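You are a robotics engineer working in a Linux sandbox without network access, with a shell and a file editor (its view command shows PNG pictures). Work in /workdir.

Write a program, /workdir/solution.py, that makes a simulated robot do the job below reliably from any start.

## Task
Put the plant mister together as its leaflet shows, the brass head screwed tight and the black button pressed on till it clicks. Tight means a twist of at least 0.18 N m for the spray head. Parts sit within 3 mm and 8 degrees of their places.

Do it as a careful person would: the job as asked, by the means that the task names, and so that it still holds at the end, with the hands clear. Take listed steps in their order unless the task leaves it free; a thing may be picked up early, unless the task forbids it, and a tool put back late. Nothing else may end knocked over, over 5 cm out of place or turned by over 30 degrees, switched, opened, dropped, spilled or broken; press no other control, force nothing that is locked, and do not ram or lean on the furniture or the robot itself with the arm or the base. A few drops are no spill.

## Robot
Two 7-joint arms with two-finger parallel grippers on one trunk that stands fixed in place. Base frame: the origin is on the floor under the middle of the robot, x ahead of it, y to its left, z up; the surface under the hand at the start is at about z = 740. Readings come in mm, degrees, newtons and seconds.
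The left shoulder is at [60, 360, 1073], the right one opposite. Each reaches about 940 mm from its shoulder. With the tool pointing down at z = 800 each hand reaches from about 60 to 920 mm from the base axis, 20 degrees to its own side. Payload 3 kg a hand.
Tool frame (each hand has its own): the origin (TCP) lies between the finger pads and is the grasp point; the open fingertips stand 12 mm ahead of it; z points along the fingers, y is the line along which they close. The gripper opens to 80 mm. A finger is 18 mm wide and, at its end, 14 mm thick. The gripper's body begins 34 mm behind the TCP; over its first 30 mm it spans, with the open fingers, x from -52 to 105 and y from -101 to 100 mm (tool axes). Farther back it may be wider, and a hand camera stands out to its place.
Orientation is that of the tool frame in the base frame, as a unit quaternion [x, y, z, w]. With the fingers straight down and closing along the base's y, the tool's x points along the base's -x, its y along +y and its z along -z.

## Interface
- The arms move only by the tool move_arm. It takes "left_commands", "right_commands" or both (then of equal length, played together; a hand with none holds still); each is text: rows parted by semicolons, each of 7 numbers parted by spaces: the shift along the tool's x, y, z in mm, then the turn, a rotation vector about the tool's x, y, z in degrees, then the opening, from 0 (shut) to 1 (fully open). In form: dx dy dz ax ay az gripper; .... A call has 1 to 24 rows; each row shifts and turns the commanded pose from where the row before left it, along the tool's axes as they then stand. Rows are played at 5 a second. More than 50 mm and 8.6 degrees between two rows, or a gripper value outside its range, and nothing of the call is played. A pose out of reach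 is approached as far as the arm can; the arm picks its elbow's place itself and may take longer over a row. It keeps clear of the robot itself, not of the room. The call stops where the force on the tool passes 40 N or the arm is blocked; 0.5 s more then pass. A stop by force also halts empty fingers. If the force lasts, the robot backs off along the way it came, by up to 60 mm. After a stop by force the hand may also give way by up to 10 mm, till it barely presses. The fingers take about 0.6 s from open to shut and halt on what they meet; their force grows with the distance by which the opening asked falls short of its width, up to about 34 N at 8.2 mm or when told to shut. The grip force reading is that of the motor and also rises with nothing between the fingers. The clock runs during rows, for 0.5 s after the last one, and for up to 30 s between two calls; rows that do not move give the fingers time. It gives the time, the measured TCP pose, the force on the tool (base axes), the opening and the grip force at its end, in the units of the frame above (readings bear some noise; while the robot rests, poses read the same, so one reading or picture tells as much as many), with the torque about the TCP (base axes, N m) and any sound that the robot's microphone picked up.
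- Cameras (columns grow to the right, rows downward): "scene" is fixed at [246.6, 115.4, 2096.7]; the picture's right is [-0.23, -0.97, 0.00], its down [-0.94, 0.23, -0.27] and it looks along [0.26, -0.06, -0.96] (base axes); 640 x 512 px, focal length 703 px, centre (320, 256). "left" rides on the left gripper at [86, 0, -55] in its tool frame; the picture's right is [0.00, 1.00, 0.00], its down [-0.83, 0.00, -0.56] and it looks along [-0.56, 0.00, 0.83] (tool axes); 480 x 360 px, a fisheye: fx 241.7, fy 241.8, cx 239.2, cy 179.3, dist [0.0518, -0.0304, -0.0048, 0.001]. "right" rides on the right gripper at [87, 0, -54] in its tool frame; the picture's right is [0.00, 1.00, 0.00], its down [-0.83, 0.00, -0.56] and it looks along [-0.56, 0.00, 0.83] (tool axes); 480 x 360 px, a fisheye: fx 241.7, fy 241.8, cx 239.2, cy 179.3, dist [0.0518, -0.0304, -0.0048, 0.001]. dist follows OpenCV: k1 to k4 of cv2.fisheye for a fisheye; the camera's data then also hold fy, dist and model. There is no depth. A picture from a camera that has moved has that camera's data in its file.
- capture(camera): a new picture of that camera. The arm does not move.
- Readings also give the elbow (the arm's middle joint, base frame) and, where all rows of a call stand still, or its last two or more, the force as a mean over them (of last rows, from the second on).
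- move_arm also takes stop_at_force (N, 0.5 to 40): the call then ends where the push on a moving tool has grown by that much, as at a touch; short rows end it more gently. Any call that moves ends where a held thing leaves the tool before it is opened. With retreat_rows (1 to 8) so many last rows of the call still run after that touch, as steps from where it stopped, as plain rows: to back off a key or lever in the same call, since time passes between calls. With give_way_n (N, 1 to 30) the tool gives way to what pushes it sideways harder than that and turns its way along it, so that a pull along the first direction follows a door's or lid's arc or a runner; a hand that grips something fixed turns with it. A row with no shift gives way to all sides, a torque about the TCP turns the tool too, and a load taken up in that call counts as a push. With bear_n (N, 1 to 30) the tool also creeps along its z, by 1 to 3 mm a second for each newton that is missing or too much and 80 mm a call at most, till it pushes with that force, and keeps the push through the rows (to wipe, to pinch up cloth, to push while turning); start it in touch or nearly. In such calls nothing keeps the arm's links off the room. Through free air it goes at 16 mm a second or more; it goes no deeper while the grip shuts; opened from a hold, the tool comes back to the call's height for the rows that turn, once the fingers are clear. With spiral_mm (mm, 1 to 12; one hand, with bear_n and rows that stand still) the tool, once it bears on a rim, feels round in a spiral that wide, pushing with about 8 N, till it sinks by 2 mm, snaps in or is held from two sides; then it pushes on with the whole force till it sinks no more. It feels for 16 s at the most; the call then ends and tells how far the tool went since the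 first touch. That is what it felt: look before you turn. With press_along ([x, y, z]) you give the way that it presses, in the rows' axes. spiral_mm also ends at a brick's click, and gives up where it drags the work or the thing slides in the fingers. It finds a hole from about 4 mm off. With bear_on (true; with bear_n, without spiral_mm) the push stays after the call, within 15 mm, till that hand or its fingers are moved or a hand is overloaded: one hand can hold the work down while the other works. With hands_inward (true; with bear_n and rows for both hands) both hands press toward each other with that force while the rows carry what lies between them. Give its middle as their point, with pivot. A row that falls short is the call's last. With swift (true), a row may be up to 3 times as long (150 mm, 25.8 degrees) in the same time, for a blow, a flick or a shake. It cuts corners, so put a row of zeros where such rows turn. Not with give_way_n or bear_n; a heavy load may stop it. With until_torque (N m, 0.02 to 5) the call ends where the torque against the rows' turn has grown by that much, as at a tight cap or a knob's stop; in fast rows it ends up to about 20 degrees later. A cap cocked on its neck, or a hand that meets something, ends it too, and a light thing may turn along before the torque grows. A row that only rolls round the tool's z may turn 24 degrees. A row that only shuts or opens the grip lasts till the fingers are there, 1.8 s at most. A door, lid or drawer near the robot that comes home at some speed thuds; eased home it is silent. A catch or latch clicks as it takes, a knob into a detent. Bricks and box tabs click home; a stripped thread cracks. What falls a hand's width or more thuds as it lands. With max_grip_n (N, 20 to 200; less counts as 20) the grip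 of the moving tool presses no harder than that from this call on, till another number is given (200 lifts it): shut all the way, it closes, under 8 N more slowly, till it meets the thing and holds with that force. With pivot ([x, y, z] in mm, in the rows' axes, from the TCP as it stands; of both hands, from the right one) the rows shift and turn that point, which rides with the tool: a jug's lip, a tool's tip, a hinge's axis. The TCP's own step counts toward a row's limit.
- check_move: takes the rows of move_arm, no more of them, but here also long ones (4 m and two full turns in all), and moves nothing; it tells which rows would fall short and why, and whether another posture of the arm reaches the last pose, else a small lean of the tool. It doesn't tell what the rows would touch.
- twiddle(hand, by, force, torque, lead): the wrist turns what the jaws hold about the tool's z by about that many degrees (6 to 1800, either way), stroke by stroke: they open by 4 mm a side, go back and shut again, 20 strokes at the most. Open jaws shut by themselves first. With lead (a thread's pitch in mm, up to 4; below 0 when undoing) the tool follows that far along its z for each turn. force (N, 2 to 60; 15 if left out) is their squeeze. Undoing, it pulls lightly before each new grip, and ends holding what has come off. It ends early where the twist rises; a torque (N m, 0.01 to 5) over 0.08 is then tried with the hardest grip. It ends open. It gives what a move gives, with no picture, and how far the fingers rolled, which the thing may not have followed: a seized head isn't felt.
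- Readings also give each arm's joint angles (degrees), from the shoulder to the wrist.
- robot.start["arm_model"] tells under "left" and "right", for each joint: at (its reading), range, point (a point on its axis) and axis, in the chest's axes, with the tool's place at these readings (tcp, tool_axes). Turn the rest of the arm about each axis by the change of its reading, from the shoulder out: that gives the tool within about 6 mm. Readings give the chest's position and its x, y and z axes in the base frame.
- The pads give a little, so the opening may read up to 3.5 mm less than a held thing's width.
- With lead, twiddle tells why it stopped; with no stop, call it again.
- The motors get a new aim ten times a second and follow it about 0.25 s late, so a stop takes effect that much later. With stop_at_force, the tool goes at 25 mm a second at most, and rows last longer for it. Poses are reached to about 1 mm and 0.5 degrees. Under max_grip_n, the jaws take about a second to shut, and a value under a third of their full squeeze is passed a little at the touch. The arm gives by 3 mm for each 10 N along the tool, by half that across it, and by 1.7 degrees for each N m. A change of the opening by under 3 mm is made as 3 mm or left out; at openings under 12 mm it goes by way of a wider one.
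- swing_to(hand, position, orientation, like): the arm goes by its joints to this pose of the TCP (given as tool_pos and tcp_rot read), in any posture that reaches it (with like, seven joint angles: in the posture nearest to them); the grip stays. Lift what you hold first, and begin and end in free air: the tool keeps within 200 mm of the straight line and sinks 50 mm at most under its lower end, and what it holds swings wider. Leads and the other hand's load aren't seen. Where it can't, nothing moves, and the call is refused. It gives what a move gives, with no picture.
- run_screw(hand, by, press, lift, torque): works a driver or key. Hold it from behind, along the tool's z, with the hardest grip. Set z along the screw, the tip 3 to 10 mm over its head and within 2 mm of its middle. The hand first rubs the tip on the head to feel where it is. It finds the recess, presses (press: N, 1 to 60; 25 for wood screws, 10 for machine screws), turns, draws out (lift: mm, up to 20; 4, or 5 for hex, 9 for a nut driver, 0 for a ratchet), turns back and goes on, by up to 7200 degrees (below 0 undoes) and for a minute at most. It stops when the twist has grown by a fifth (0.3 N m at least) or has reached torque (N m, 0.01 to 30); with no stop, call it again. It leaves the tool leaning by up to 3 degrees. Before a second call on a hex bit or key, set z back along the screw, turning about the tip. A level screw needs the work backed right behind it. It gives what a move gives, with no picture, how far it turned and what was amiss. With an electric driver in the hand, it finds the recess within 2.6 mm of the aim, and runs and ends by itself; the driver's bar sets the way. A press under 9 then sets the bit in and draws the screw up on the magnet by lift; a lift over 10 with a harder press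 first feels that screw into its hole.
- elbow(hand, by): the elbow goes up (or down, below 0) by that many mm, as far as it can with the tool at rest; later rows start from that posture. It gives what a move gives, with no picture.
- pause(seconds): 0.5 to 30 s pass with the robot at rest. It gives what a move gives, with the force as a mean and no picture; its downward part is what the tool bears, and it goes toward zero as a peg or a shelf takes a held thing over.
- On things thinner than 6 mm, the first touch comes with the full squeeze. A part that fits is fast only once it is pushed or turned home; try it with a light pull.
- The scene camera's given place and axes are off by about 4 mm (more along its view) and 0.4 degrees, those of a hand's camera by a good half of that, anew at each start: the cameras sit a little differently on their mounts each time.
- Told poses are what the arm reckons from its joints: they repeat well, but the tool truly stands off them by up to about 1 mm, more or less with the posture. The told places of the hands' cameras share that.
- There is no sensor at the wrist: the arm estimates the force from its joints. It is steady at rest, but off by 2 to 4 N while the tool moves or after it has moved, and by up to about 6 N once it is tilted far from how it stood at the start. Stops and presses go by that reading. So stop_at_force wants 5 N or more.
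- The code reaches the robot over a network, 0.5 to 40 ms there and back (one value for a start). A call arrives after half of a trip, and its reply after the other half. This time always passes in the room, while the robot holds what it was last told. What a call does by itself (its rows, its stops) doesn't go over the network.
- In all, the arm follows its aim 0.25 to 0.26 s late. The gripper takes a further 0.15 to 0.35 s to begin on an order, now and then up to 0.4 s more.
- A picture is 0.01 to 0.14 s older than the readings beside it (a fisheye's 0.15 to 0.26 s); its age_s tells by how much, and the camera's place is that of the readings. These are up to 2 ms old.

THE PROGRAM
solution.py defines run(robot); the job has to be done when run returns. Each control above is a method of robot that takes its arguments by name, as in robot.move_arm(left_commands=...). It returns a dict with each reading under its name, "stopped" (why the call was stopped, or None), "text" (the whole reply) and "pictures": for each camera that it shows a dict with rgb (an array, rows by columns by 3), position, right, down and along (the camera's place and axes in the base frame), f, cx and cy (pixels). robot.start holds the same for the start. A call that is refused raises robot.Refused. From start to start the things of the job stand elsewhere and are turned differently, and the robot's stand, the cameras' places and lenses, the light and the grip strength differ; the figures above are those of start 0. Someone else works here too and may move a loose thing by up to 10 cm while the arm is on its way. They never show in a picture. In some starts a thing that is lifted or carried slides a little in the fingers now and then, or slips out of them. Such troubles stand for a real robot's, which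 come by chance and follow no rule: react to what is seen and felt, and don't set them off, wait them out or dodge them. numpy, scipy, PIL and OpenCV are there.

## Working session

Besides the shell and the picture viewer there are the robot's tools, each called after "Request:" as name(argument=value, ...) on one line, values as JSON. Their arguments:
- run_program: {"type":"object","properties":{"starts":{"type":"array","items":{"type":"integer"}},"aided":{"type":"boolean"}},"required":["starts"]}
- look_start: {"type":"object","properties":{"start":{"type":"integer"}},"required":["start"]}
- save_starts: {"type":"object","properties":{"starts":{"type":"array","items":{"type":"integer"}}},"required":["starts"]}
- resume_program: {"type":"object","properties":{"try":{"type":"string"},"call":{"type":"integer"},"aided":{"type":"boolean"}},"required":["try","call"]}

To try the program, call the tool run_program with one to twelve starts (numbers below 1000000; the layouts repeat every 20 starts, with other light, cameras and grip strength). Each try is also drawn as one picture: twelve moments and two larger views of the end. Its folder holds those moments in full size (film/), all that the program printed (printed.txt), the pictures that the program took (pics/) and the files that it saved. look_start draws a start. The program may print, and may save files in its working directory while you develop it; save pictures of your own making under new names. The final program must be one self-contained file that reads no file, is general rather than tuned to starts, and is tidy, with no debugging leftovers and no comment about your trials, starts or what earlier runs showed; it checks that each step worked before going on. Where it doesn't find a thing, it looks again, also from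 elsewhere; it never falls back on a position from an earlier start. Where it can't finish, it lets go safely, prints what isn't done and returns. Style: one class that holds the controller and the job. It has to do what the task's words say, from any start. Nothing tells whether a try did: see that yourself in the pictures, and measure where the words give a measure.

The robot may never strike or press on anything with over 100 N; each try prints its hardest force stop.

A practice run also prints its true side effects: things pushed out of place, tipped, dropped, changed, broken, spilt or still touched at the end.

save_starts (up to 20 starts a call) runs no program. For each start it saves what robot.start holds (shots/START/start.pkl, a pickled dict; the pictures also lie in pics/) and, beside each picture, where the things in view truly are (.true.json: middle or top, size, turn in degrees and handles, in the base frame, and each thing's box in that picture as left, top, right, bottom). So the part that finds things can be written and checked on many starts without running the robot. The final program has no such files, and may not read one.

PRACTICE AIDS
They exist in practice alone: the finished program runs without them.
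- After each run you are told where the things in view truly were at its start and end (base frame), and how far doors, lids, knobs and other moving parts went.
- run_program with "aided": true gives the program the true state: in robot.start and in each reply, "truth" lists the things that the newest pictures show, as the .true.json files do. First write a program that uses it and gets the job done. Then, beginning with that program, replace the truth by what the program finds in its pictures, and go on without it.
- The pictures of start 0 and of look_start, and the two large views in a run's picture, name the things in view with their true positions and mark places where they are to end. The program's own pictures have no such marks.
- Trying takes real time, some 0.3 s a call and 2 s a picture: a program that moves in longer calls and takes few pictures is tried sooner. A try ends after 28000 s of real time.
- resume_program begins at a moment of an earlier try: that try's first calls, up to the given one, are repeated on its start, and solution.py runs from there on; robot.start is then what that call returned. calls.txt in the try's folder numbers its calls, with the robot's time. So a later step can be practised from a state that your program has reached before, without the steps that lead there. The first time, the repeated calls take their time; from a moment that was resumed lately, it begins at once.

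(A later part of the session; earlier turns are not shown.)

View /tmp/a.png

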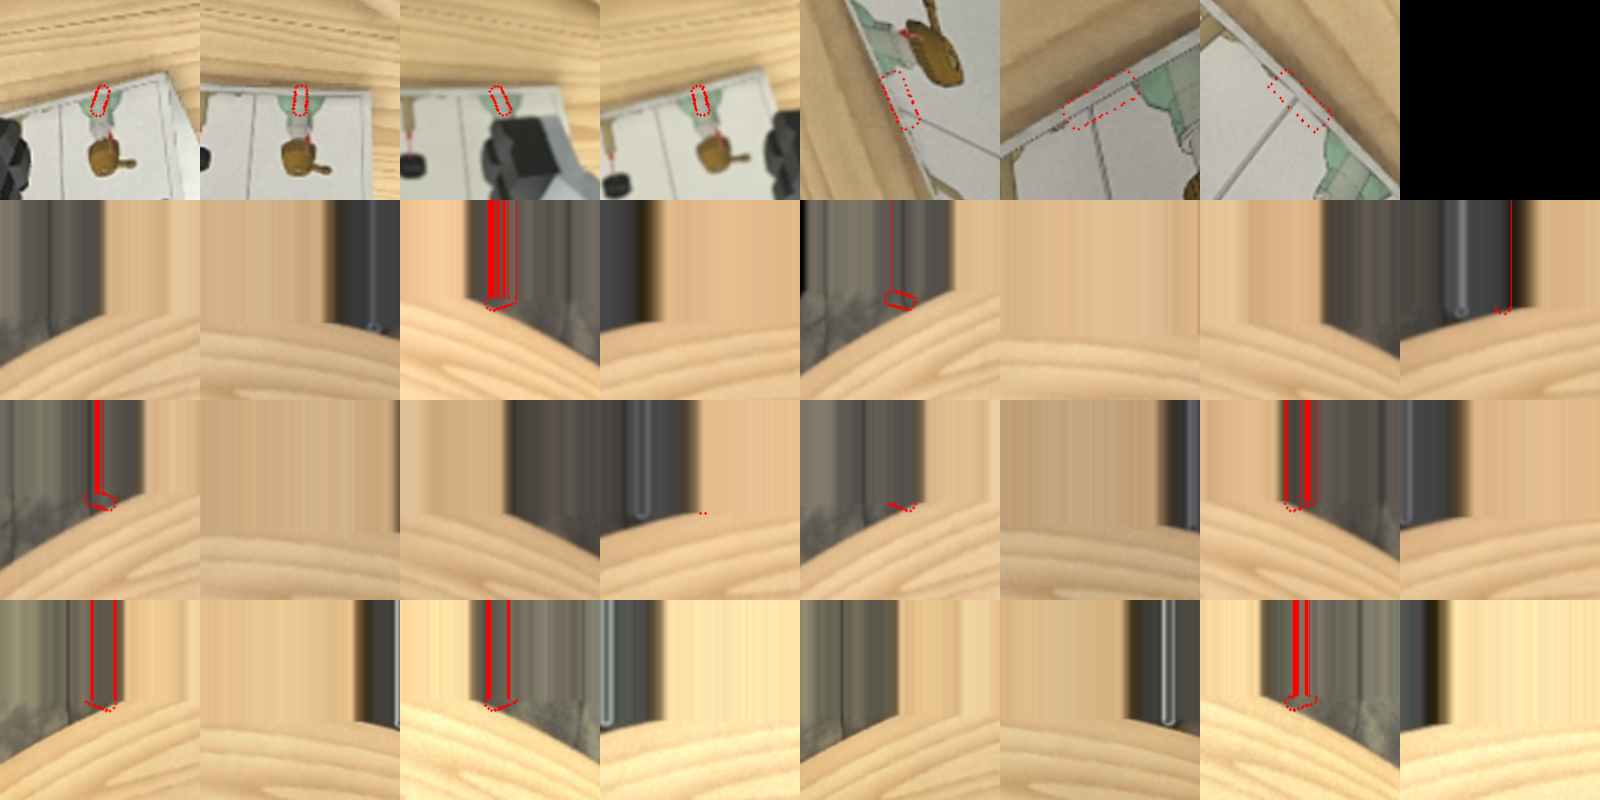

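```bash
cd /workdir; wc -l dev/main.py; sed -n 1,420p dev/main.py
```

```text
1220 dev/main.py
"""Puts the plant mister together: barrel, spring and plunger go into the bottle, then the head and the button on it.

The parts are solids of revolution. They are found by fitting their outlines to the hand cameras' pictures.
Lengths are in mm and angles in degrees. A hand's orientation is a yaw about the vertical and a lean about the line
along which it closes; with both at zero it points down, its camera toward the robot.
"""
from collections import Counter
from itertools import product
from types import SimpleNamespace

import cv2
import numpy as np
from scipy import ndimage
from scipy.spatial import cKDTree
from scipy.spatial.transform import Rotation

TABLE = 740.0
UP = np.array([0.0, 0.0, 1.0])
STILL = [0] * 6
GREEN, BRASS, GREY, BLACK, HOLE = range(5)
NOTHING = 255


def solid(tint, profile, grip, width, rest=0, release=0, seat=0, bores=(0, 0), piston=0, slope=0, sway=0):
    """A part. Its profile is (height, radius) from the base up; `bores` are the radii of the holes in its base and in
    its top, `piston` is the height of a black foot.

    The fingers hold it at the height `grip`, `width` apart. `rest`, `release` and `seat` are the heights of its base
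    over the table as it is laid out, as it is let go and when it is home. Its axis has a `slope` where it lies, and
    may lean by `sway` in its slot of the rack.
    """
    profile = np.array(profile, float)
    return SimpleNamespace(tint=tint, profile=profile, length=profile[-1, 0], radius=profile[:, 1].max(), grip=grip,
                           width=width, rest=rest, release=release, seat=seat, bores=bores, piston=piston,
                           slope=slope, sway=sway)


PARTS = {
    'bottle': solid(GREEN, [(0, 27), (3, 29), (68, 29), (84, 25), (97, 14), (115, 14)], grip=108, width=28),
    'barrel': solid(GREY, [(0, 3), (51, 3), (56, 9.6), (106, 9.6), (106, 14), (108.5, 14), (108.5, 9.5), (123, 9.5)],
                    grip=123, width=18.5, rest=6, release=10, seat=10, bores=(0, 7), slope=0.1),
    'spring': solid(GREY, [(0, 6), (30, 6)], grip=32, width=11, rest=32, release=113, seat=78, sway=30),
    'plunger': solid(BRASS, [(0, 6), (11, 6), (11, 4.7), (60.3, 4.7), (62, 3.9)],
                     grip=60, width=9, rest=22, release=110.5, seat=110, piston=11, slope=-0.025, sway=10),
    'head': solid(BRASS, [(0, 18.6), (13.5, 18.6), (13.5, 17.2), (29, 14), (32, 12.6)],
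                  grip=20, width=36.5, release=120, seat=112, bores=(14.5, 5.2), slope=-0.3),
    'button': solid(BLACK, [(0, 12), (12.5, 12.4), (14, 8), (15, 0)], grip=13.5, width=24, release=162, seat=164),
}
STEPS = {'barrel': 'the barrel put in', 'spring': 'the spring put in', 'plunger': 'the plunger put in',
         'head': 'the head put on', 'screwing': 'the head screwed tight', 'button': 'the button clicked on'}
TRIES = 12  # for each step
RACKED = ('barrel', 'spring', 'plunger')
RACK_PITCH, RACK_SIZE, RACK_TOP, RACK_RIM = 50, (150, 60), 42, 46
LEAFLET_SLOPE = 1.7
NOZZLE_HEIGHT, NOZZLE_REACH = 23, 40.5
NECK_TOP, HEAD_DOWN, THREAD_TURN = 115, 105, 1300
CROWN_GRIP = 139.5
EMPTY_BORE = 75  # square mm: the least dark area that an empty barrel shows from above
TIGHT, FIRM = 0.28, 0.5  # N m: the twist that is accepted, and the one that is aimed at

SHOULDER = {'left': np.array([60.0, 360.0, TABLE]), 'right': np.array([60.0, -360.0, TABLE])}
PARK = {'left': np.array([380.0, 480.0, 1050.0]), 'right': np.array([380.0, -480.0, 1050.0])}
OTHER, INWARD = {'left': 'right', 'right': 'left'}, {'left': -1, 'right': 1}
REACH, TRAVEL = 745, 1010
SIDEWAYS = 105  # the yaw, inward from the shoulder's heading, at which a hand can lean farthest
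LEAST_LEAN, MOST_LEAN = -30, 52  # of a hand whose fingertips are on the table
HOLD_LEAN, HOLD_HEIGHT = -62, 73
HOLD_POSTURE = [10, 10, 20, 135, 140, 30, -165]
PARK_POSTURE = [-10, -35, 0, 155, 0, 60, -10]
# Boxes as ranges of the tool's x, y and z; a finger's y counts outward from its pad.
FINGER = [((-9, 9), (0, 14), (-12, 12)), ((-12, 12), (0, 28), (-35, -12))]
BODY = [((-22, 22), (-101, 101), (-110, -35)), ((-52, -30), (-15, 15), (-80, -45)), ((75, 110), (-15, 15), (-85, -47)),
        ((22, 75), (-15, 15), (-100, -70)), ((-45, 45), (-45, 45), (-200, -110))]


def lattice(*ranges):
    return np.stack(np.meshgrid(*ranges, indexing='ij'), -1)


CELL = 4
GRID = lattice(np.arange(300.0, 1000, CELL), np.arange(-520.0, 480, CELL), [TABLE])[:, :, 0]


def unit(angle):
    angle = np.radians(angle)
    return np.stack([np.cos(angle), np.sin(angle), 0 * angle], -1)


def bearing(vector):
    return np.degrees(np.arctan2(vector[1], vector[0]))


def tilt(axis):
    return np.degrees(np.arctan2(np.hypot(axis[0], axis[1]), axis[2]))


def apart(a, b):
    """Level distance."""
    return np.linalg.norm((a - b)[..., :2], axis=-1)


def raised(point, height):
    """The point of the same vertical at this height over the table."""
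    return np.array([point[0], point[1], TABLE + height])


def wrap(angle, period=360):
    return (angle + period / 2) % period - period / 2


def ramp(value, low, high):
    return np.clip((value - low) / (high - low), 0, 1)


def circle(axis):
    """Points at a distance of 1 round an axis."""
    return unit(np.arange(0, 360, 12))[:, :2] @ np.linalg.svd([axis])[2][1:]


def tool_axes(yaw, lean=0.0):
    return Rotation.from_euler('ZY', [yaw, 180 + lean], degrees=True).as_matrix()


def hand_points(tcp, yaw, lean, width):
    """Points that fill the hand at this pose."""
    def fill(boxes):
        return np.vstack([lattice(*[np.linspace(a, b, (b - a) // 14 + 2) for a, b in box]).reshape(-1, 3)
                          for box in boxes])
    finger = fill(FINGER) + [0, width / 2, 0]
    return tcp + np.vstack([finger, finger * [1, -1, 1], fill(BODY)]) @ tool_axes(yaw, lean).T


def unwind(hand, tcp, yaw, lean):
    """The yaw in the wrist's range that gives this pose; None where there is none, or the wrist is out of reach."""
    easiest = bearing(tcp - SHOULDER[hand]) + 40 * INWARD[hand]
    wrist = apart(tcp - 207 * tool_axes(yaw, lean)[:, 2], SHOULDER[hand])
    reached = not lean or wrist < min(REACH + 25, apart(tcp, SHOULDER[hand]) + 115)
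    return easiest + wrap(yaw - easiest) if reached and abs(wrap(yaw - easiest)) < 146 else None


def caution(room):
    """Options that make a move slow and end it at a touch, where there is little room for the hand."""
    return {'stop_at_force': 10} if room < 12 else {}


def clicked(reply):
    return any(sound in str(reply.get('heard')) for sound in ('snap', 'click'))


def headroom(clearance, points, height):
    """The least height, from this one up, by which these points have to be raised to be clear of everything."""
    while height < TRAVEL + 20 and clearance(points + height * UP) < 15:
        height += 15
    return height


def climb(score, start, spread, rounds):
    """Maximises a batch score by a random search that narrows round by round."""
    rng = np.random.default_rng(0)
    best, spread = np.array(start, float), np.array(spread, float)
    for count in [800] + [150] * rounds:
        trials = best + rng.uniform(-1, 1, (count, len(best))) * spread
        trials[0] = best
        best, spread = trials[score(trials).argmax()], spread / 2
    return best


def fisheye(picture, eye):
    u, _, v = np.linalg.svd([picture['right'], picture['down'], picture['along']])
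    return SimpleNamespace(rgb=picture['rgb'], eye=np.array(eye), axes=u @ v,
                           lens=[*picture['dist'][::-1], 1], focal=np.array([picture['f'], picture['fy']]),
                           centre=np.array([picture['cx'], picture['cy']]))


def project(view, points):
    local = (points - view.eye) @ view.axes.T
    radius = np.hypot(local[..., 0], local[..., 1]) + 1e-9
    angle = np.arctan2(radius, local[..., 2])
    return local[..., :2] * (angle * np.polyval(view.lens, angle ** 2) / radius)[..., None] * view.focal + view.centre


def sample(image, pixels):
    rows = pixels.reshape(-1, pixels.shape[-2], 2).astype(np.float32)
    return cv2.remap(image, rows, None, cv2.INTER_LINEAR).reshape(pixels.shape[:-1] + image.shape[2:])


def calibrate(picture, tcp, axes, width):
    """A camera's place on its hand, by the seams between pads and fingers, and its colour of the table."""
    view = fisheye(picture, picture['position'])
    grey = cv2.GaussianBlur(view.rgb.mean(2).astype(np.float32), (0, 0), 0.7)
    corner = np.array([10.0, width / 2 + 8.8, -5.8])
    seam = corner + [step for d in range(2, 16, 2) for step in ((0, 0, d), (-d, 0, 0))]
    seam = np.vstack([seam, seam * [1, -1, 1]])
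    outward = np.sign(seam) * [0, 1, 0]

    def step(offsets, gap):
        finger, pad = (sample(grey, project(view, tcp + (seam + d * outward - offsets[:, None]) @ axes.T))
                       for d in (gap, -gap))
        return (finger - pad).mean(1)
    rough = climb(lambda offsets: step(offsets, 2.0), [0, 0, 0], [9, 9, 9], 4)
    offset = climb(lambda offsets: step(offsets, 0.5), rough, [2, 2, 2], 6)
    wood = sample(view.rgb, project(view, GRID[45:105:2, 80:170:2].reshape(-1, 3)))
    unclipped = wood[:, 0] <= max(250, np.percentile(wood[:, 0], 20))
    return SimpleNamespace(mount=axes.T @ (view.eye - tcp) + offset, wood=np.median(wood[unclipped], 0))


def make_view(picture, camera, tcp, axes, width, held):
    """A picture with its layers: how much each pixel has of each tint, of bare wood, and whether the hand hides it."""
    view = fisheye(picture, tcp + axes @ camera.mount)
    view.before = None
    smooth = cv2.GaussianBlur(view.rgb.astype(np.float32), (0, 0), 0.7)
    view.colour = np.log((smooth + 8) / (camera.wood + 8)).astype(np.float32)
    red, light, blue = view.colour.transpose(2, 0, 1)
    red = np.where(view.rgb[..., 0] > 250, np.maximum(red, light), red)
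    green, blue = light - red, blue - (red + light) / 2
    boxes = [lattice((-11, 11), side * (width / 2 + np.array(ys)), zs) for side in (1, -1)
             for ys, zs in (((0, 17), (-12, 13)), ((5, 30), (-24, 0)), ((12, 42), (-36, -16)))]
    boxes += [lattice((-20, 26), (y, y + 20), (-36, -35)) for y in range(-100, 100, 20)]
    hand = [(tcp + box.reshape(-1, 3) @ axes.T, GREY) for box in boxes]
    rows, columns = np.indices(light.shape)
    lit = np.hypot(columns - view.centre[0], rows - view.centre[1]) < 1.03 * view.focal[0]
    view.open = ndimage.binary_erosion(lit & (paint(view, hand + held)[0] == NOTHING), iterations=3).astype(np.float32)
    view.wood = ramp(abs(green), 0.13, 0.09) * ramp(abs(blue + 0.03), 0.18, 0.13)
    shade = float(np.clip(np.median(np.append(light[view.open * view.wood > 0.5], 0)), -0.5, 0))
    plain = ramp(green, 0.36, 0.24)
    view.tints = {GREEN: ramp(green, 0.1, 0.35), BRASS: ramp(blue, -0.1, -0.55), GREY: plain * ramp(blue, 0.05, 0.2),
                  BLACK: plain * ramp(blue, -0.4, -0.2) * ramp(light - shade, -0.3, -0.92),
                  HOLE: ramp(light, -0.1, -1.5)}
    return view


def slices(name, base, axis=UP, bores=True):
    """A part as thin convex pieces, each with its tint."""
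    part, ring, pieces = PARTS[name], circle(axis), []
    for low, high in zip(part.profile, part.profile[1:]):
        levels = np.linspace(low, high, int(high[0] - low[0]) // 4 + 2)
        rings = [base + height * axis + radius * ring for height, radius in levels]
        pieces += [(np.vstack(pair), BLACK if high[0] <= part.piston else part.tint) for pair in zip(rings, rings[1:])]
    return pieces + [(base + height * axis + radius * ring, HOLE)
                     for height, radius in zip((-0.1, part.length + 0.1), part.bores) if radius and bores]


def corners(pieces):
    return np.vstack([points for points, _ in pieces])


def paint(view, pieces, scale=1):
    """Draws the pieces' tints from far to near; also gives each piece's hull."""
    canvas = np.full(np.array(view.rgb.shape[:2]) * scale, NOTHING, np.uint8)
    hulls = []
    for points, tint in sorted(pieces, key=lambda piece: -np.linalg.norm(piece[0].mean(0) - view.eye)):
        pixels = project(view, points)
        order = cv2.convexHull(pixels.astype(np.float32), returnPoints=False)[:, 0]
        cv2.fillConvexPoly(canvas, np.round(pixels[order] * scale * 16).astype(np.int32), tint, shift=4)
        hulls.append((points[order], pixels[order], tint))
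    return canvas, hulls


def outline(view, pieces, floor):
    """The visible edges above a height over the table, weighted so that all their directions count alike."""
    canvas, hulls = paint(view, pieces, 4)
    points = np.vstack([(hull + np.roll(hull, -1, 0)) / 2 for hull, _, _ in hulls])
    sides = np.vstack([np.roll(pixels, -1, 0) - pixels for _, pixels, _ in hulls])
    tints = np.concatenate([[tint] * len(pixels) for _, pixels, tint in hulls])
    lengths = np.linalg.norm(sides, axis=1) + 1e-9
    normals = sides[:, ::-1] * [1, -1] / lengths[:, None]
    inner, outer = (sample(canvas, 4 * (project(view, points) + d * normals)) for d in (-0.6, 0.6))
    keep = (inner == tints) & (outer != tints) & (outer != HOLE) & (points[:, 2] > TABLE + floor - 1)
    sectors = (tints * 8 + np.round(np.arctan2(*normals.T) * 4 / np.pi).astype(int) % 8)[keep]
    weights = lengths[keep] / (np.bincount(sectors, lengths[keep])[sectors] + 4)
    return SimpleNamespace(view=view, points=points[keep], normals=normals[keep], tints=tints[keep], weights=weights)


def moved(points, motions, pivot):
    """The points after each motion, a shift and a rotation vector about the pivot."""
    turns = Rotation.from_rotvec(-motions[:, 3:], degrees=True).as_matrix()
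    return (points - pivot) @ turns + pivot + motions[:, None, :3]


def contrast(edges, motions, pivot, gaps, sharp=False):
    """For each motion of the outlines, how well the pictures show each edge's tint on its inner side alone."""
    found = seen = 0
    for edge in edges:
        pixels = project(edge.view, moved(edge.points, motions, pivot))
        steps = np.zeros(pixels.shape[:2])
        for gap in gaps:
            inner, outer = pixels - gap * edge.normals, pixels + gap * edge.normals
            for tint in set(edge.tints):
                layer, own = edge.view.tints[tint], edge.tints == tint
                steps[:, own] += sample(layer, inner[:, own]) - sample(layer, outer[:, own])
            if sharp:
                change = sample(edge.view.colour, inner) - sample(edge.view.colour, outer)
                steps += np.minimum(np.linalg.norm(change, axis=-1), 1)
        weights = edge.weights * sample(edge.view.open, pixels)
        found, seen = found + (steps * weights).sum(1) / len(gaps), seen + weights.sum(1)
    return found / np.maximum(seen, sum(edge.weights.sum() for edge in edges) / 2)


def fit(views, pieces, base, shift, floor=0, axis=UP, turn=(0, 0, 0)):
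    """Moves pieces onto the pictures, within a shift and a turn. Gives their base, their axis and a score up to 1."""
    spread, marks = np.array([*shift, *turn]), np.array([base, base + axis])
    for gaps, rounds, sharp in (((2, 5), 2, False), ((0.8, 1.6), 4, True)):
        edges = [edge for edge in (outline(view, pieces, floor) for view in views) if len(edge.points)]
        if not edges:
            return SimpleNamespace(base=base, axis=axis, score=0.0)
        pivot = edges[0].points.mean(0)
        motion = climb(lambda motions: contrast(edges, motions, pivot, gaps, sharp), np.zeros(6), spread, rounds)[None]
        pieces = [(moved(points, motion, pivot)[0], tint) for points, tint in pieces]
        marks, spread = moved(marks, motion, pivot)[0], np.minimum(spread, [3, 3, 3, 8, 8, 8])
    return SimpleNamespace(base=marks[0], axis=marks[1] - marks[0], score=contrast(edges, motion, pivot, (2, 3))[0])


def fit_part(views, name, base, shift, floor=0, axis=UP, turn=(0, 0, 0)):
    return fit(views, slices(name, base, axis), base, shift, floor, axis, turn)


def vote(views, points, layer):
    """The mean of layer(view, pixels) at these points, over the views that show them."""
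    found = seen = 0
    for view in views:
        pixels = project(view, points)
        visible = sample(view.open, pixels)
        found, seen = found + visible * layer(view, pixels), seen + visible
    return found / np.maximum(seen, min(2, len(views)))


def masked(view, pieces):
    """The view, blind where these pieces show."""
    clear = ndimage.binary_erosion(paint(view, pieces)[0] == NOTHING, iterations=2)
    return SimpleNamespace(**{**vars(view), 'open': view.open * clear})


def changes(views):
    """The views with only those tints that the first picture from the same place did not have."""
    return [SimpleNamespace(**{**vars(view), 'tints': {
        tint: np.maximum(layer - cv2.dilate(view.before[tint], np.ones((3, 3))), 0) if view.before else layer
        for tint, layer in view.tints.items()}}) for view in views]


def search(views, name, region, support=0, axes=(UP,), floor=0):
    """The likeliest places of a part that rests at some height, with one of these axes or the opposite one."""
    if not region.any():
        return []
    part, box = PARTS[name], ndimage.find_objects(region.astype(int))[0]
    lowest = corners(slices(name, -part.length / 2 * axes[0], axes[0]))[:, 2].min()
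    middles = GRID[box] + (support - lowest) * UP

    def stands_out(view, pixels):
        across = np.cross(points - view.eye, axis)
        across *= (np.interp(level, *part.profile.T) + 7) / (np.linalg.norm(across, axis=-1, keepdims=True) + 1e-6)
        beside = [sample(view.tints[part.tint], project(view, points + side * across)) for side in (1, -1)]
        return sample(view.tints[part.tint], pixels) - np.maximum(*beside)
    evidence = np.zeros((len(axes), *middles.shape[:2]))
    for layer, axis in zip(evidence, axes):
        for level in np.linspace(max(floor - support, 0), part.length, 9)[1::2]:
            points = middles + (level - part.length / 2) * axis
            layer += ndimage.gaussian_filter(vote(views, points, stands_out), 0.6) * region[box] / 4
    best = evidence.max(0)
    peaks = [tuple(peak) for peak in np.argwhere((best == ndimage.maximum_filter(best, 9)) & (best > 0.1))]
    places, propped = [], 0.4 < abs(axes[0][2]) < 0.9
    turn = (16 * propped, 16 * propped, 20 * (len(axes) > 2))
    squat = len(axes) > 2 and part.length < 2 * part.radius
    for peak in sorted(peaks, key=lambda peak: -best[peak])[:3 if squat else 5]:
        likeliest = evidence[:, peak[0], peak[1]].argmax()
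        for index in range(0, len(axes), 2) if squat else {likeliest, likeliest - len(axes) // 2}:
            base = middles[peak] - part.length / 2 * axes[index]
            places.append(fit_part(views, name, base, (10, 10, 8 * propped), floor, axes[index], turn))
    return places


def fan(slope):
    """Axes of this slope in all directions."""
    return (unit(np.arange(0, 360, 22.5)) + slope * UP) / np.hypot(1, slope)


def dark_area(view, mouth):
    """How much of the barrel's mouth is dark, in square mm. Seen from straight above, a spring in it halves that."""
    points = mouth + lattice(np.arange(-8, 8.1, 0.5), np.arange(-8, 8.1, 0.5), [0])[:, :, 0]
    light = sample(view.rgb, project(view, points))[..., 1]
    return (light < 0.7 * light.min() + 0.3 * light.max()).sum() / 4


def button_axis(views, middle, axis):
    """This axis or the opposite one: of the button's two ends, the one with a dark socket is its base."""
    facing = np.array([(view.eye - middle) @ axis / np.linalg.norm(view.eye - middle) for view in views])
    sign = np.sign(facing[abs(facing).argmax()])
    views = [view for view, cosine in zip(views, facing * sign) if cosine > 0.8 * abs(facing).max()]
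    end = middle + sign * PARTS['button'].length / 2 * axis
    socket, rim = (np.median(vote(views, end + radius * circle(axis), lambda view, at: sample(view.colour, at)[..., 1]))
                   for radius in (2, 8.5))
    return sign * axis * (-1 if socket < rim - 0.3 else 1)


def find_nozzle(views, base, axis, brass, expected):
    """The direction in which brass sticks out of the head; `brass` are the pieces that may hide it."""
    angles = np.arange(0, 360, 2.0)
    points = base + NOZZLE_HEIGHT * axis + np.arange(24, NOZZLE_REACH - 1, 1.5)[:, None, None] * unit(angles)
    score = -abs(wrap(angles - expected)) / 90
    for view in views:
        score = score + sample(masked(view, brass).open * (2 * view.tints[BRASS] - 0.8), project(view, points)).sum(0)
    return angles[ndimage.gaussian_filter1d(score, 2, mode='wrap').argmax()]


def chart_leaflet(views):
    """How high the leaflet stands over each place of the table; it leans back from its front edge."""
    paper = vote(views, GRID, lambda view, pixels: sample(view.tints[GREY] * (1 - view.tints[BLACK]), pixels))
    paper = ndimage.binary_opening((paper > 0.6) & (GRID[..., 0] > 600), np.ones((3, 12)))
    return np.minimum(np.cumsum(np.maximum.accumulate(paper), 0) * CELL * LEAFLET_SLOPE, 270)


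def chart_clutter(views, region):
    """Where in this region the copper frames of someone else's work stand."""
    copper = vote(views, GRID + 30 * UP, lambda view, at: sample(cv2.dilate(view.tints[BRASS], np.ones((9, 9))), at))
    return ndimage.binary_erosion(ndimage.binary_dilation((copper > 0.6) & region, np.ones((45, 7))), np.ones((39, 1)))


class Mister:
    """The controller and the job. A step that goes wrong raises RuntimeError and is tried again after a fresh look."""

    def __init__(self, robot):
```

```bash
cd /workdir; sed -n 420,830p dev/main.py
```

```text
    def __init__(self, robot):
        self.robot = robot
        self.readings = dict(robot.start)
        self.opening = dict.fromkeys(SHOULDER, 1.0)
        self.yaw = dict.fromkeys(SHOULDER, 0.0)
        self.cameras = {hand: calibrate(robot.start['pictures'][hand], self.tcp(hand), self.axes(hand),
                                        self.width(hand)) for hand in SHOULDER}
        self.at = {}  # the base of the bottle, and of each part that is not on it yet
        self.up = dict.fromkeys(PARTS, UP)  # their axes
        self.handled = set()  # parts that have been in a hand, so that they may have toppled
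        self.mistaken = []  # places where a fallen part seemed to be, but was not
        self.tried = []  # the grips that have missed since the last one that held
        self.first_tints = {}  # what the first picture from each place of the survey showed
        self.stack = {'bottle': 0.0}  # the parts put together so far, with their heights
        self.nozzle = 0.0  # its direction
        self.turned = 0.0  # how far the head has been run down
        self.tight = False
        self.wood = self.leaflet = self.clutter = None  # charts of the table
        self.rack = None
        self.held = self.hold = None

    # Moving

    def call(self, control, **arguments):
        try:
            reply = control(**arguments)
        except self.robot.Refused as refusal:
            raise RuntimeError(f'a move was refused: {refusal}') from refusal
        self.readings.update(reply)
        return reply

    def tcp(self, hand):
        return np.array(self.readings[hand + '_tool_pos'], float)

    def axes(self, hand):
        return Rotation.from_quat(self.readings[hand + '_tcp_rot']).as_matrix()

    def width(self, hand):
        return self.readings[hand + '_width']

    def angles(self, hand):
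        """The yaw, unwound to follow the wrist, and the lean."""
        axes = self.axes(hand)
        yaw = self.yaw[hand] + wrap(bearing(axes[:, 1]) - 90 - self.yaw[hand])
        return np.array([yaw, 90 + np.degrees(np.arctan2(axes[2, 2], axes[2, 0]))])

    def play(self, hand, rows, **options):
        text = '; '.join(' '.join(f'{value:.3f}' for value in [*row, self.opening[hand]]) for row in rows)
        reply = self.call(self.robot.move_arm, **{hand + '_commands': text}, **options)
        self.yaw[hand] = self.angles(hand)[0]
        return reply

    def glide(self, hand, to, yaw=None, lean=None, step=40, **options):
        """Goes straight toward a pose and gives the last reply, also where it was stopped."""
        start, axes, first = self.tcp(hand), self.axes(hand), self.angles(hand)
        last = np.array([first[0] if yaw is None else yaw, first[1] if lean is None else lean])
        count = int(max(np.linalg.norm(to - start) / step, np.linalg.norm(last - first) / 8)) + 1
        rows = []
        for angles in np.linspace(first, last, count + 1)[1:]:
            turn = Rotation.from_matrix(axes.T @ tool_axes(*angles))
            rows.append([*(axes.T @ (to - start) / count), *turn.as_rotvec(degrees=True)])
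            axes = tool_axes(*angles)
        for index in range(0, count, 20):
            reply = self.play(hand, rows[index:index + 20], **options)
            if reply['stopped']:
                break
        return reply

    def move(self, hand, to, yaw=None, lean=None, within=2.0, **options):
        """Goes straight to a pose, and makes up for what it fell short."""
        for _ in range(2):
            stopped = self.glide(hand, to, yaw, lean, **options)['stopped']
            if stopped:
                raise RuntimeError(f'the {hand} hand was stopped: {stopped}')
            miss = np.linalg.norm(self.tcp(hand) - to)
            if miss < within:
                return
        if miss > 4:
            raise RuntimeError(f'the {hand} hand fell {miss:.0f} mm short')

    def roll(self, hand, by):
        """Turns the hand clockwise about its own axis, in calls that keep the yaw unambiguous."""
        calls = int(abs(by) / 170) + 1
        rows = int(abs(by) / calls / 15) + 1
        for _ in range(calls):
            stopped = self.play(hand, [[0, 0, 0, 0, 0, by / calls / rows]] * rows)['stopped']
            if stopped:
                raise RuntimeError(f'the {hand} hand was stopped: {stopped}')

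    def jaws(self, hand, width):
        self.opening[hand] = min(width / 80, 1.0)
        return self.play(hand, [STILL])[hand + '_width']

    def travel(self, hand, to, yaw, lean=0.0):
        """Goes up, across over everything on the table, and down."""
        if self.tcp(hand)[2] < TRAVEL - 5:
            self.move(hand, raised(self.tcp(hand), TRAVEL - TABLE), within=80)
        if self.angles(hand)[1] > 30:
            self.move(hand, raised(self.tcp(hand), TRAVEL - TABLE), lean=0, within=20)
        self.move(hand, raised(to, max(to[2], TRAVEL) - TABLE), yaw, lean)
        if to[2] < TRAVEL:
            self.move(hand, to, yaw, lean)

    def park(self, hand):
        if np.linalg.norm(self.tcp(hand) - PARK[hand]) > 10:
            self.travel(hand, PARK[hand], 0.0)

    def make_room(self, hand):
        self.park(OTHER[hand])

    def swing(self, hand, to, yaw, lean, posture):
        orientation = Rotation.from_matrix(tool_axes(yaw, lean)).as_quat()
        self.call(self.robot.swing_to, hand=hand, position=to.tolist(), orientation=orientation.tolist(), like=posture)
        self.yaw[hand] = yaw

    # Looking

    def look(self, hand):
        self.call(self.robot.pause, seconds=0.5)
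        picture = self.call(self.robot.capture, camera=hand)['pictures'][hand]
        held = self.load() if self.holds(hand) else []
        return make_view(picture, self.cameras[hand], self.tcp(hand), self.axes(hand), self.width(hand), held)

    def load(self):
        """The pieces of the held part."""
        axes = self.axes(self.held.hand)
        return slices(self.held.name, self.tcp(self.held.hand) + axes @ self.held.offset, axes @ self.held.axis)

    def pieces(self, name):
        """A part as it rests; the bottle with all that shows on it."""
        base, axis = self.at[name], self.up[name]
        if name != 'bottle':
            return slices(name, base, axis)
        cover = self.stack['head'] + PARTS['head'].length if 'head' in self.stack else NECK_TOP
        return [(points, tint) for part, height in self.stack.items()
                for points, tint in slices(part, base + height * axis, axis, bores='head' not in self.stack)
                if part not in RACKED or points[-1, 2] > base[2] + cover]

    def slot(self, name):
        along = (RACKED.index(name) - 1) * RACK_PITCH
        return raised(self.rack.centre + along * unit(self.rack.yaw), PARTS[name].rest)

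    def on_rack(self, points):
        along, across = ((points - self.rack.centre) @ unit(self.rack.yaw + turn) for turn in (0, 90))
        return (abs(along) < RACK_SIZE[0] / 2 + 2) & (abs(across) < RACK_SIZE[1] / 2 + 2)

    def floor(self, name):
        """The height below which the rack hides a part."""
        return RACK_RIM if 3 < self.at[name][2] - TABLE < RACK_TOP - 2 and tilt(self.up[name]) < 45 else 0

    def track(self, views, name, shift=15):
        """Corrects the place of a part, and the nozzle's direction with it. False where it is not there any more."""
        place = fit(views, self.pieces(name), self.at[name], (shift, shift, 0), self.floor(name))
        if place.score < 0.3:
            return False
        self.at[name] = place.base
        if name == ('bottle' if 'head' in self.stack else 'head') and abs(self.up[name][2]) > 0.9:
            brass = [piece for piece in self.pieces(name) if piece[1] == BRASS]
            base = place.base + self.stack.get('head', 0) * UP
            self.nozzle = find_nozzle(views, base, self.up[name], brass, self.nozzle)
        return True

    def survey(self):
        """Finds all parts from above, from other places if need be."""
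        views = []
        for near, far, side in ((560, 610, 170), (480, 660, 260), (640, 520, 90)):
            for hand, sign in (('left', 1), ('right', -1)):
                self.make_room(hand)
                if not self.holds(hand):
                    self.opening[hand] = 1.0
                for x, y, yaw in ((far, side, -10), (near, 20, 10)):
                    self.travel(hand, np.array([x, sign * y, 1040.0]), sign * yaw, 10)
                    view = self.look(hand)
                    view.before = self.first_tints.get((hand, x))
                    self.first_tints.setdefault((hand, x), view.tints)
                    views.append(view)
            missing = self.identify(views)
            if missing == 'spring' and 'barrel' in self.stack and self.check_spring(hand):
                missing = self.identify(views)
            if not missing:
                return
        raise RuntimeError(f'the {missing} is nowhere to be seen')

    def identify(self, views):
        """Notes the table and the parts that the views show. Gives the name of a thing that they don't, if any."""
        self.wood = vote(views, GRID, lambda view, pixels: sample(view.wood, pixels))
        if self.clutter is None:
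            self.leaflet = chart_leaflet(views)
        region = (ndimage.uniform_filter(self.wood, 31) > 0.3) & (self.leaflet < 12)
        if 'barrel' not in self.stack:
            self.find_rack(views, region)
        if self.rack is None or not self.find(views, 'bottle', region):
            return 'bottle' if self.rack else 'rack'
        self.check_stack(views)
        for name in PARTS:
            if name not in self.stack and not (self.held and self.held.name == name or self.find(views, name, region)):
                return name
        self.track(views, 'bottle' if 'head' in self.stack else 'head', 3)
        if self.clutter is None:
            ours = np.any([self.leaflet > 0, *(apart(GRID, base) < 100 for base in self.at.values())], 0)
            self.clutter = chart_clutter(views, ~ours)
        return None

    def check_stack(self, views):
        """Strikes off the newest part if it does not sit on the bottle, or adds one that has slipped into its place."""
        newest, following = list(self.stack)[-1], next((name for name in PARTS if name not in self.stack), None)
        if not self.sits(views, newest):
            del self.stack[newest]
        elif following in self.handled - {'spring', 'button'} and not self.held and self.sits(views, following):
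            self.add_to_stack(following)

    def add_to_stack(self, name):
        self.stack[name] = PARTS[name].seat
        self.at.pop(name, None)
        if name == 'head':
            self.turned = 0.0

    def find(self, views, name, region):
        """Notes the likeliest pose of a part, if the views show it."""
        part = PARTS[name]
        if name in self.handled:
            known = [piece for other in self.at if other != name for piece in self.pieces(other)]
            views = [masked(view, known) for view in views]
        places = self.as_laid_out(views, name, region)
        if name in self.handled:
            places += self.as_fallen(views, name, region)
        if not places:
            return False
        best = max(places, key=lambda place: place.score + 0.04 * (tilt(place.axis) < 0.1)
                   - apart(place.base, self.at.get(name, place.base)) / 1500)
        base, axis = best.base, best.axis if tilt(best.axis) > 4 else UP
        if name == 'button' and name in self.handled:
            middle = base + part.length / 2 * axis
            axis = button_axis(views, middle, axis)
            base = middle - part.length / 2 * axis
        if name in RACKED and name not in self.handled:
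            self.rack.centre += base - self.slot(name)
        self.at[name], self.up[name] = base, axis
        return True

    def as_laid_out(self, views, name, region):
        """The places where a part seems to stand as it was laid out: in the rack, or on the table."""
        enough = {'barrel': 0.2, 'button': 0.68}.get(name, 0.4)
        if name not in RACKED:
            places = search(views, name, region)
        else:
            places = [fit_part(views, name, self.slot(name), (8, 8, 0), RACK_RIM)]
            if places[0].score < enough and name not in self.handled:
                places = search(views, name, region, PARTS[name].rest, floor=RACK_RIM)
        return [place for place in places if place.score >= enough]

    def as_fallen(self, views, name, region):
        """The places where a part seems to lean in its slot, to stand or lie on the table or the rack, or to be
        propped up."""
        part, places = PARTS[name], []
        region = region & ~np.any([self.clutter, *(apart(GRID, spot) < 20 for spot in self.mistaken)], 0)
        if part.sway:
            places += [fit_part(views, name, self.slot(name), (6, 6, 0), RACK_RIM, UP, (part.sway, part.sway, 0))]
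        places += search(views, name, region, 0, (UP, -UP)) + search(changes(views), name, region, 0, fan(part.slope))
        for axes in ((UP, -UP), fan(part.slope)):
            places += search(views, name, region & self.on_rack(GRID), RACK_TOP, axes)
        if part.length > 50 and all(place.score < 0.55 for place in places):
            for slope in (0.55, -0.55):
                places += search(changes(views), name, region, 0, fan(slope))
        return [place for place in places if place.score >= (0.28 if views[0].before else 0.35)]

    def find_rack(self, views, region):
        """The rack is where a barrel, a spring and a plunger stand in a row."""
        best = 1.1
        for barrel, plunger in product(*(search(views, name, region, PARTS[name].rest, floor=RACK_RIM)
                                         for name in ('barrel', 'plunger'))):
            if abs(apart(barrel.base, plunger.base) - 2 * RACK_PITCH) < 12:
                middle = raised((barrel.base + plunger.base) / 2, PARTS['spring'].rest)
                spring = fit_part(views, 'spring', middle, (6, 6, 0), RACK_RIM)
                if barrel.score + spring.score + plunger.score > best:
                    best = barrel.score + spring.score + plunger.score
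                    self.rack = SimpleNamespace(centre=spring.base, yaw=bearing(plunger.base - barrel.base))

    def examine(self, hand, name):
        """Looks at a part from close by and from three sides, to tell how it rests."""
        points, clearance, views = corners(self.pieces(name)), self.obstacles(), []
        middle = points.mean(0)
        self.opening[hand] = 1.0
        for yaw in bearing(middle - SHOULDER[hand]) + np.array([-80, 0, 80]):
            height = headroom(clearance, hand_points(middle * [1, 1, 0], yaw, 0, 80), points[:, 2].max() + 55)
            self.travel(hand, raised(middle, height - TABLE), yaw)
            views.append(self.look(hand))
        if not self.find(views, name, apart(GRID, middle) < max(0.7 * PARTS[name].length, 40)):
            self.mistaken.append(middle)
            raise RuntimeError(f'the {name} is not where it seemed to be')
        if name == 'head':
            self.track(views, name, 2)

    def sits(self, views, name):
        """Whether a part shows at its place on the bottle; at another height it would seem to be off the axis."""
        if name in ('bottle', 'spring'):
            return True
        floor = self.top(name) + 1 if name in RACKED else 0
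        seat = raised(self.at['bottle'], self.stack.get(name, PARTS[name].seat))
        place = fit_part(views, name, seat, (12, 12, 0), floor)
        return place.score > 0.25 and apart(place.base, self.at['bottle']) < 7

    def check_spring(self, hand):
        """Looks straight down the barrel, from several sides if need be, and notes whether the spring is in it."""
        self.stack.pop('spring', None)
        mouth = raised(self.at['bottle'], self.top())
        for turn in (80, 120, -80):
            yaw = bearing(mouth - SHOULDER[hand]) + turn * INWARD[hand]
            self.travel(hand, raised(mouth - tool_axes(yaw) @ self.cameras[hand].mount, TRAVEL - TABLE), yaw)
            if dark_area(self.look(hand), mouth) < EMPTY_BORE:
                self.add_to_stack('spring')
                return True
        return False

    def top(self, but=None):
        """The height of the assembly."""
        return max(height + PARTS[name].length for name, height in self.stack.items() if name != but)

    # Planning

    def obstacles(self, *without):
        """Gives a function that tells the clearance of points from everything on the table but these things; where
        they lie inside something, it is negative."""
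        tops = np.maximum(self.leaflet, 160.0 * self.clutter)
        tops[self.on_rack(GRID)] = 0 if 'rack' in without else RACK_TOP
        for name in set(self.at) - set(without):
            pieces = [points for points, _ in self.pieces(name)]
            if name == 'head':
                nozzle = self.at[name] + NOZZLE_HEIGHT * self.up[name] + 4 * UP
                pieces += [nozzle + np.outer([d, d + 4], unit(self.nozzle)) for d in np.arange(20, NOZZLE_REACH - 4, 4)]
            for points in pieces:
                inside = apart(GRID, points.mean(0)) < apart(points, points.mean(0)).max() + 2
                tops[inside] = np.maximum(tops[inside], points[:, 2].max() - TABLE)
        rows, columns, levels = np.nonzero(tops[..., None] > np.arange(0, 270, CELL))
        tree = cKDTree(GRID[rows, columns] + (levels[:, None] + 1) * CELL * UP)

        def clearance(points):
            below = ndimage.map_coordinates(tops, ((points - GRID[0, 0])[:, :2] / CELL).T, order=0)
            height = (points[:, 2] - TABLE - below)[below > 0].min(initial=0)
            return height or min(tree.query(points, distance_upper_bound=30)[0].min(), 30)
        return clearance

    def choose_hand(self, *places):
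        return min(SHOULDER, key=lambda hand: max(apart(place, SHOULDER[hand]) for place in places))

    def standing_grips(self, name, heading):
        """The grips on a part that stands upright. The head's nozzle passes between the fingers or points at one."""
        part = PARTS[name]
        for yaw in heading + np.arange(-100, 101, 4.0):
            skew = abs(wrap(self.nozzle - yaw, 180)) if name == 'head' else 0
            extra = NOZZLE_REACH - part.width / 2 if skew >= 88 else 0
            if skew <= 40 or extra:
                yield SimpleNamespace(yaw=yaw, lean=0, upright=0, width=part.width + extra, gap=26,
                                      shift=part.grip * UP + extra / 2 * unit(self.nozzle),
                                      cost=(abs(yaw - heading / 2) + skew) / 20)

    def toppled_grips(self, name, support):
        """The grips on a toppled part. The best let the hand hold it upright; the next best let it roll the part
        toward upright and put it down at the lean `release`; the others only serve to lay it elsewhere."""
        part, axis = PARTS[name], self.up[name]
        slant, ways = tilt(axis), []
        if name in ('head', 'button') or slant > 90 - LEAST_LEAN:
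            sides = (120, 135, 225, 240) if name == 'head' else range(0, 360, 15)  # clear of the nozzle
            turns = [180] if slant < 175 else self.nozzle - bearing(axis) + np.array(sides)
            level = 11 if name == 'button' and slant < 135 else 6
            ways += [(turn, lean, level, None, min(lean + slant, MOST_LEAN), 2 + lean / 15)
                     for turn in turns for lean in (LEAST_LEAN, LEAST_LEAN / 2, 0)]
        else:
            ways += [(180, min(90 - slant, 0), part.grip, min(slant, 90), None, 0)]
            ways += [(0, 0, part.grip, -slant, None, 0)] * int(slant < 45)
        for lean in (0, -25, 25, 45) if 45 <= slant < 175 else ():
            levels = (6,) if name == 'head' else (6, part.length / 2, part.grip)
            cost = 4 + abs(lean) / 30
            ways += [(turn, lean, level, None, lean, cost) for turn in (0, 180) for level in levels]
            skewed = (50, 130, 230, 310) if name == 'barrel' else (90, 270) if part.length < 66 else ()
            ways += [(turn, lean, part.length * (0.7 if turn % 90 else 0.5), None, lean, cost + 3) for turn in skewed]
        for turn, lean, level, upright, release, cost in ways:
            shift = level * axis
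            shift[2] = max(shift[2], support + 1 - hand_points(0, 0, lean, 0)[:, 2].min() - self.at[name][2])
            width = 2 * np.interp(level + np.arange(-7, 8), *part.profile.T).max() - 0.5
            if turn % 180 and slant < 175:
                cosine, sine = abs(unit(turn)[:2])
                width = (width + 18 * sine) / cosine if turn % 90 else part.length
            yield SimpleNamespace(yaw=bearing(axis) + turn, lean=lean, upright=upright, release=release, width=width,
                                  gap=16, shift=shift, cost=cost - shift[2] / 30)

    def choose_grip(self, hand, name):
        """The grip with the most room for the hand. Its `upright` is the lean that then holds the part upright."""
        heading, support = bearing(self.at[name] - SHOULDER[hand]), corners(self.pieces(name))[:, 2].min()
        clearance = self.obstacles(name, *['rack'] * int(support > TABLE + RACK_TOP - 3))
        standing = tilt(self.up[name]) < 2
        grips = []
        for grip in self.standing_grips(name, heading) if standing else self.toppled_grips(name, support):
            tcp = self.at[name] + grip.shift
            grip.yaw, grip.opening = unwind(hand, tcp, grip.yaw, grip.lean), min(grip.width + grip.gap, 80)
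            if grip.yaw is not None:
                grip.room = clearance(hand_points(tcp, grip.yaw, grip.lean, grip.opening))
                grip.cost += 12 * sum(abs(grip.yaw - old.yaw) + abs(grip.lean - old.lean) < 12 for old in self.tried)
                grips.append(grip)
        if not grips:
            raise RuntimeError(f'the {name} is out of reach')
        return max(grips, key=lambda grip: min(grip.room, 22 if standing else 10) - grip.cost - 10 * (grip.room < 3))

    def choose_hold(self, base, clearance):
        """The heading from which the left hand has the most room to hold a bottle from the side, and that room."""
        options = []
        for offset in range(-50, -19, 5):
            heading = bearing(base - SHOULDER['left']) + offset
            room = min(clearance(hand_points(raised(base, HOLD_HEIGHT) - back * unit(heading), heading, HOLD_LEAN, 80))
                       for back in (7, 30, 55))
            options.append((min(room, 25) - abs(offset + 30) / 20, heading, room))
```

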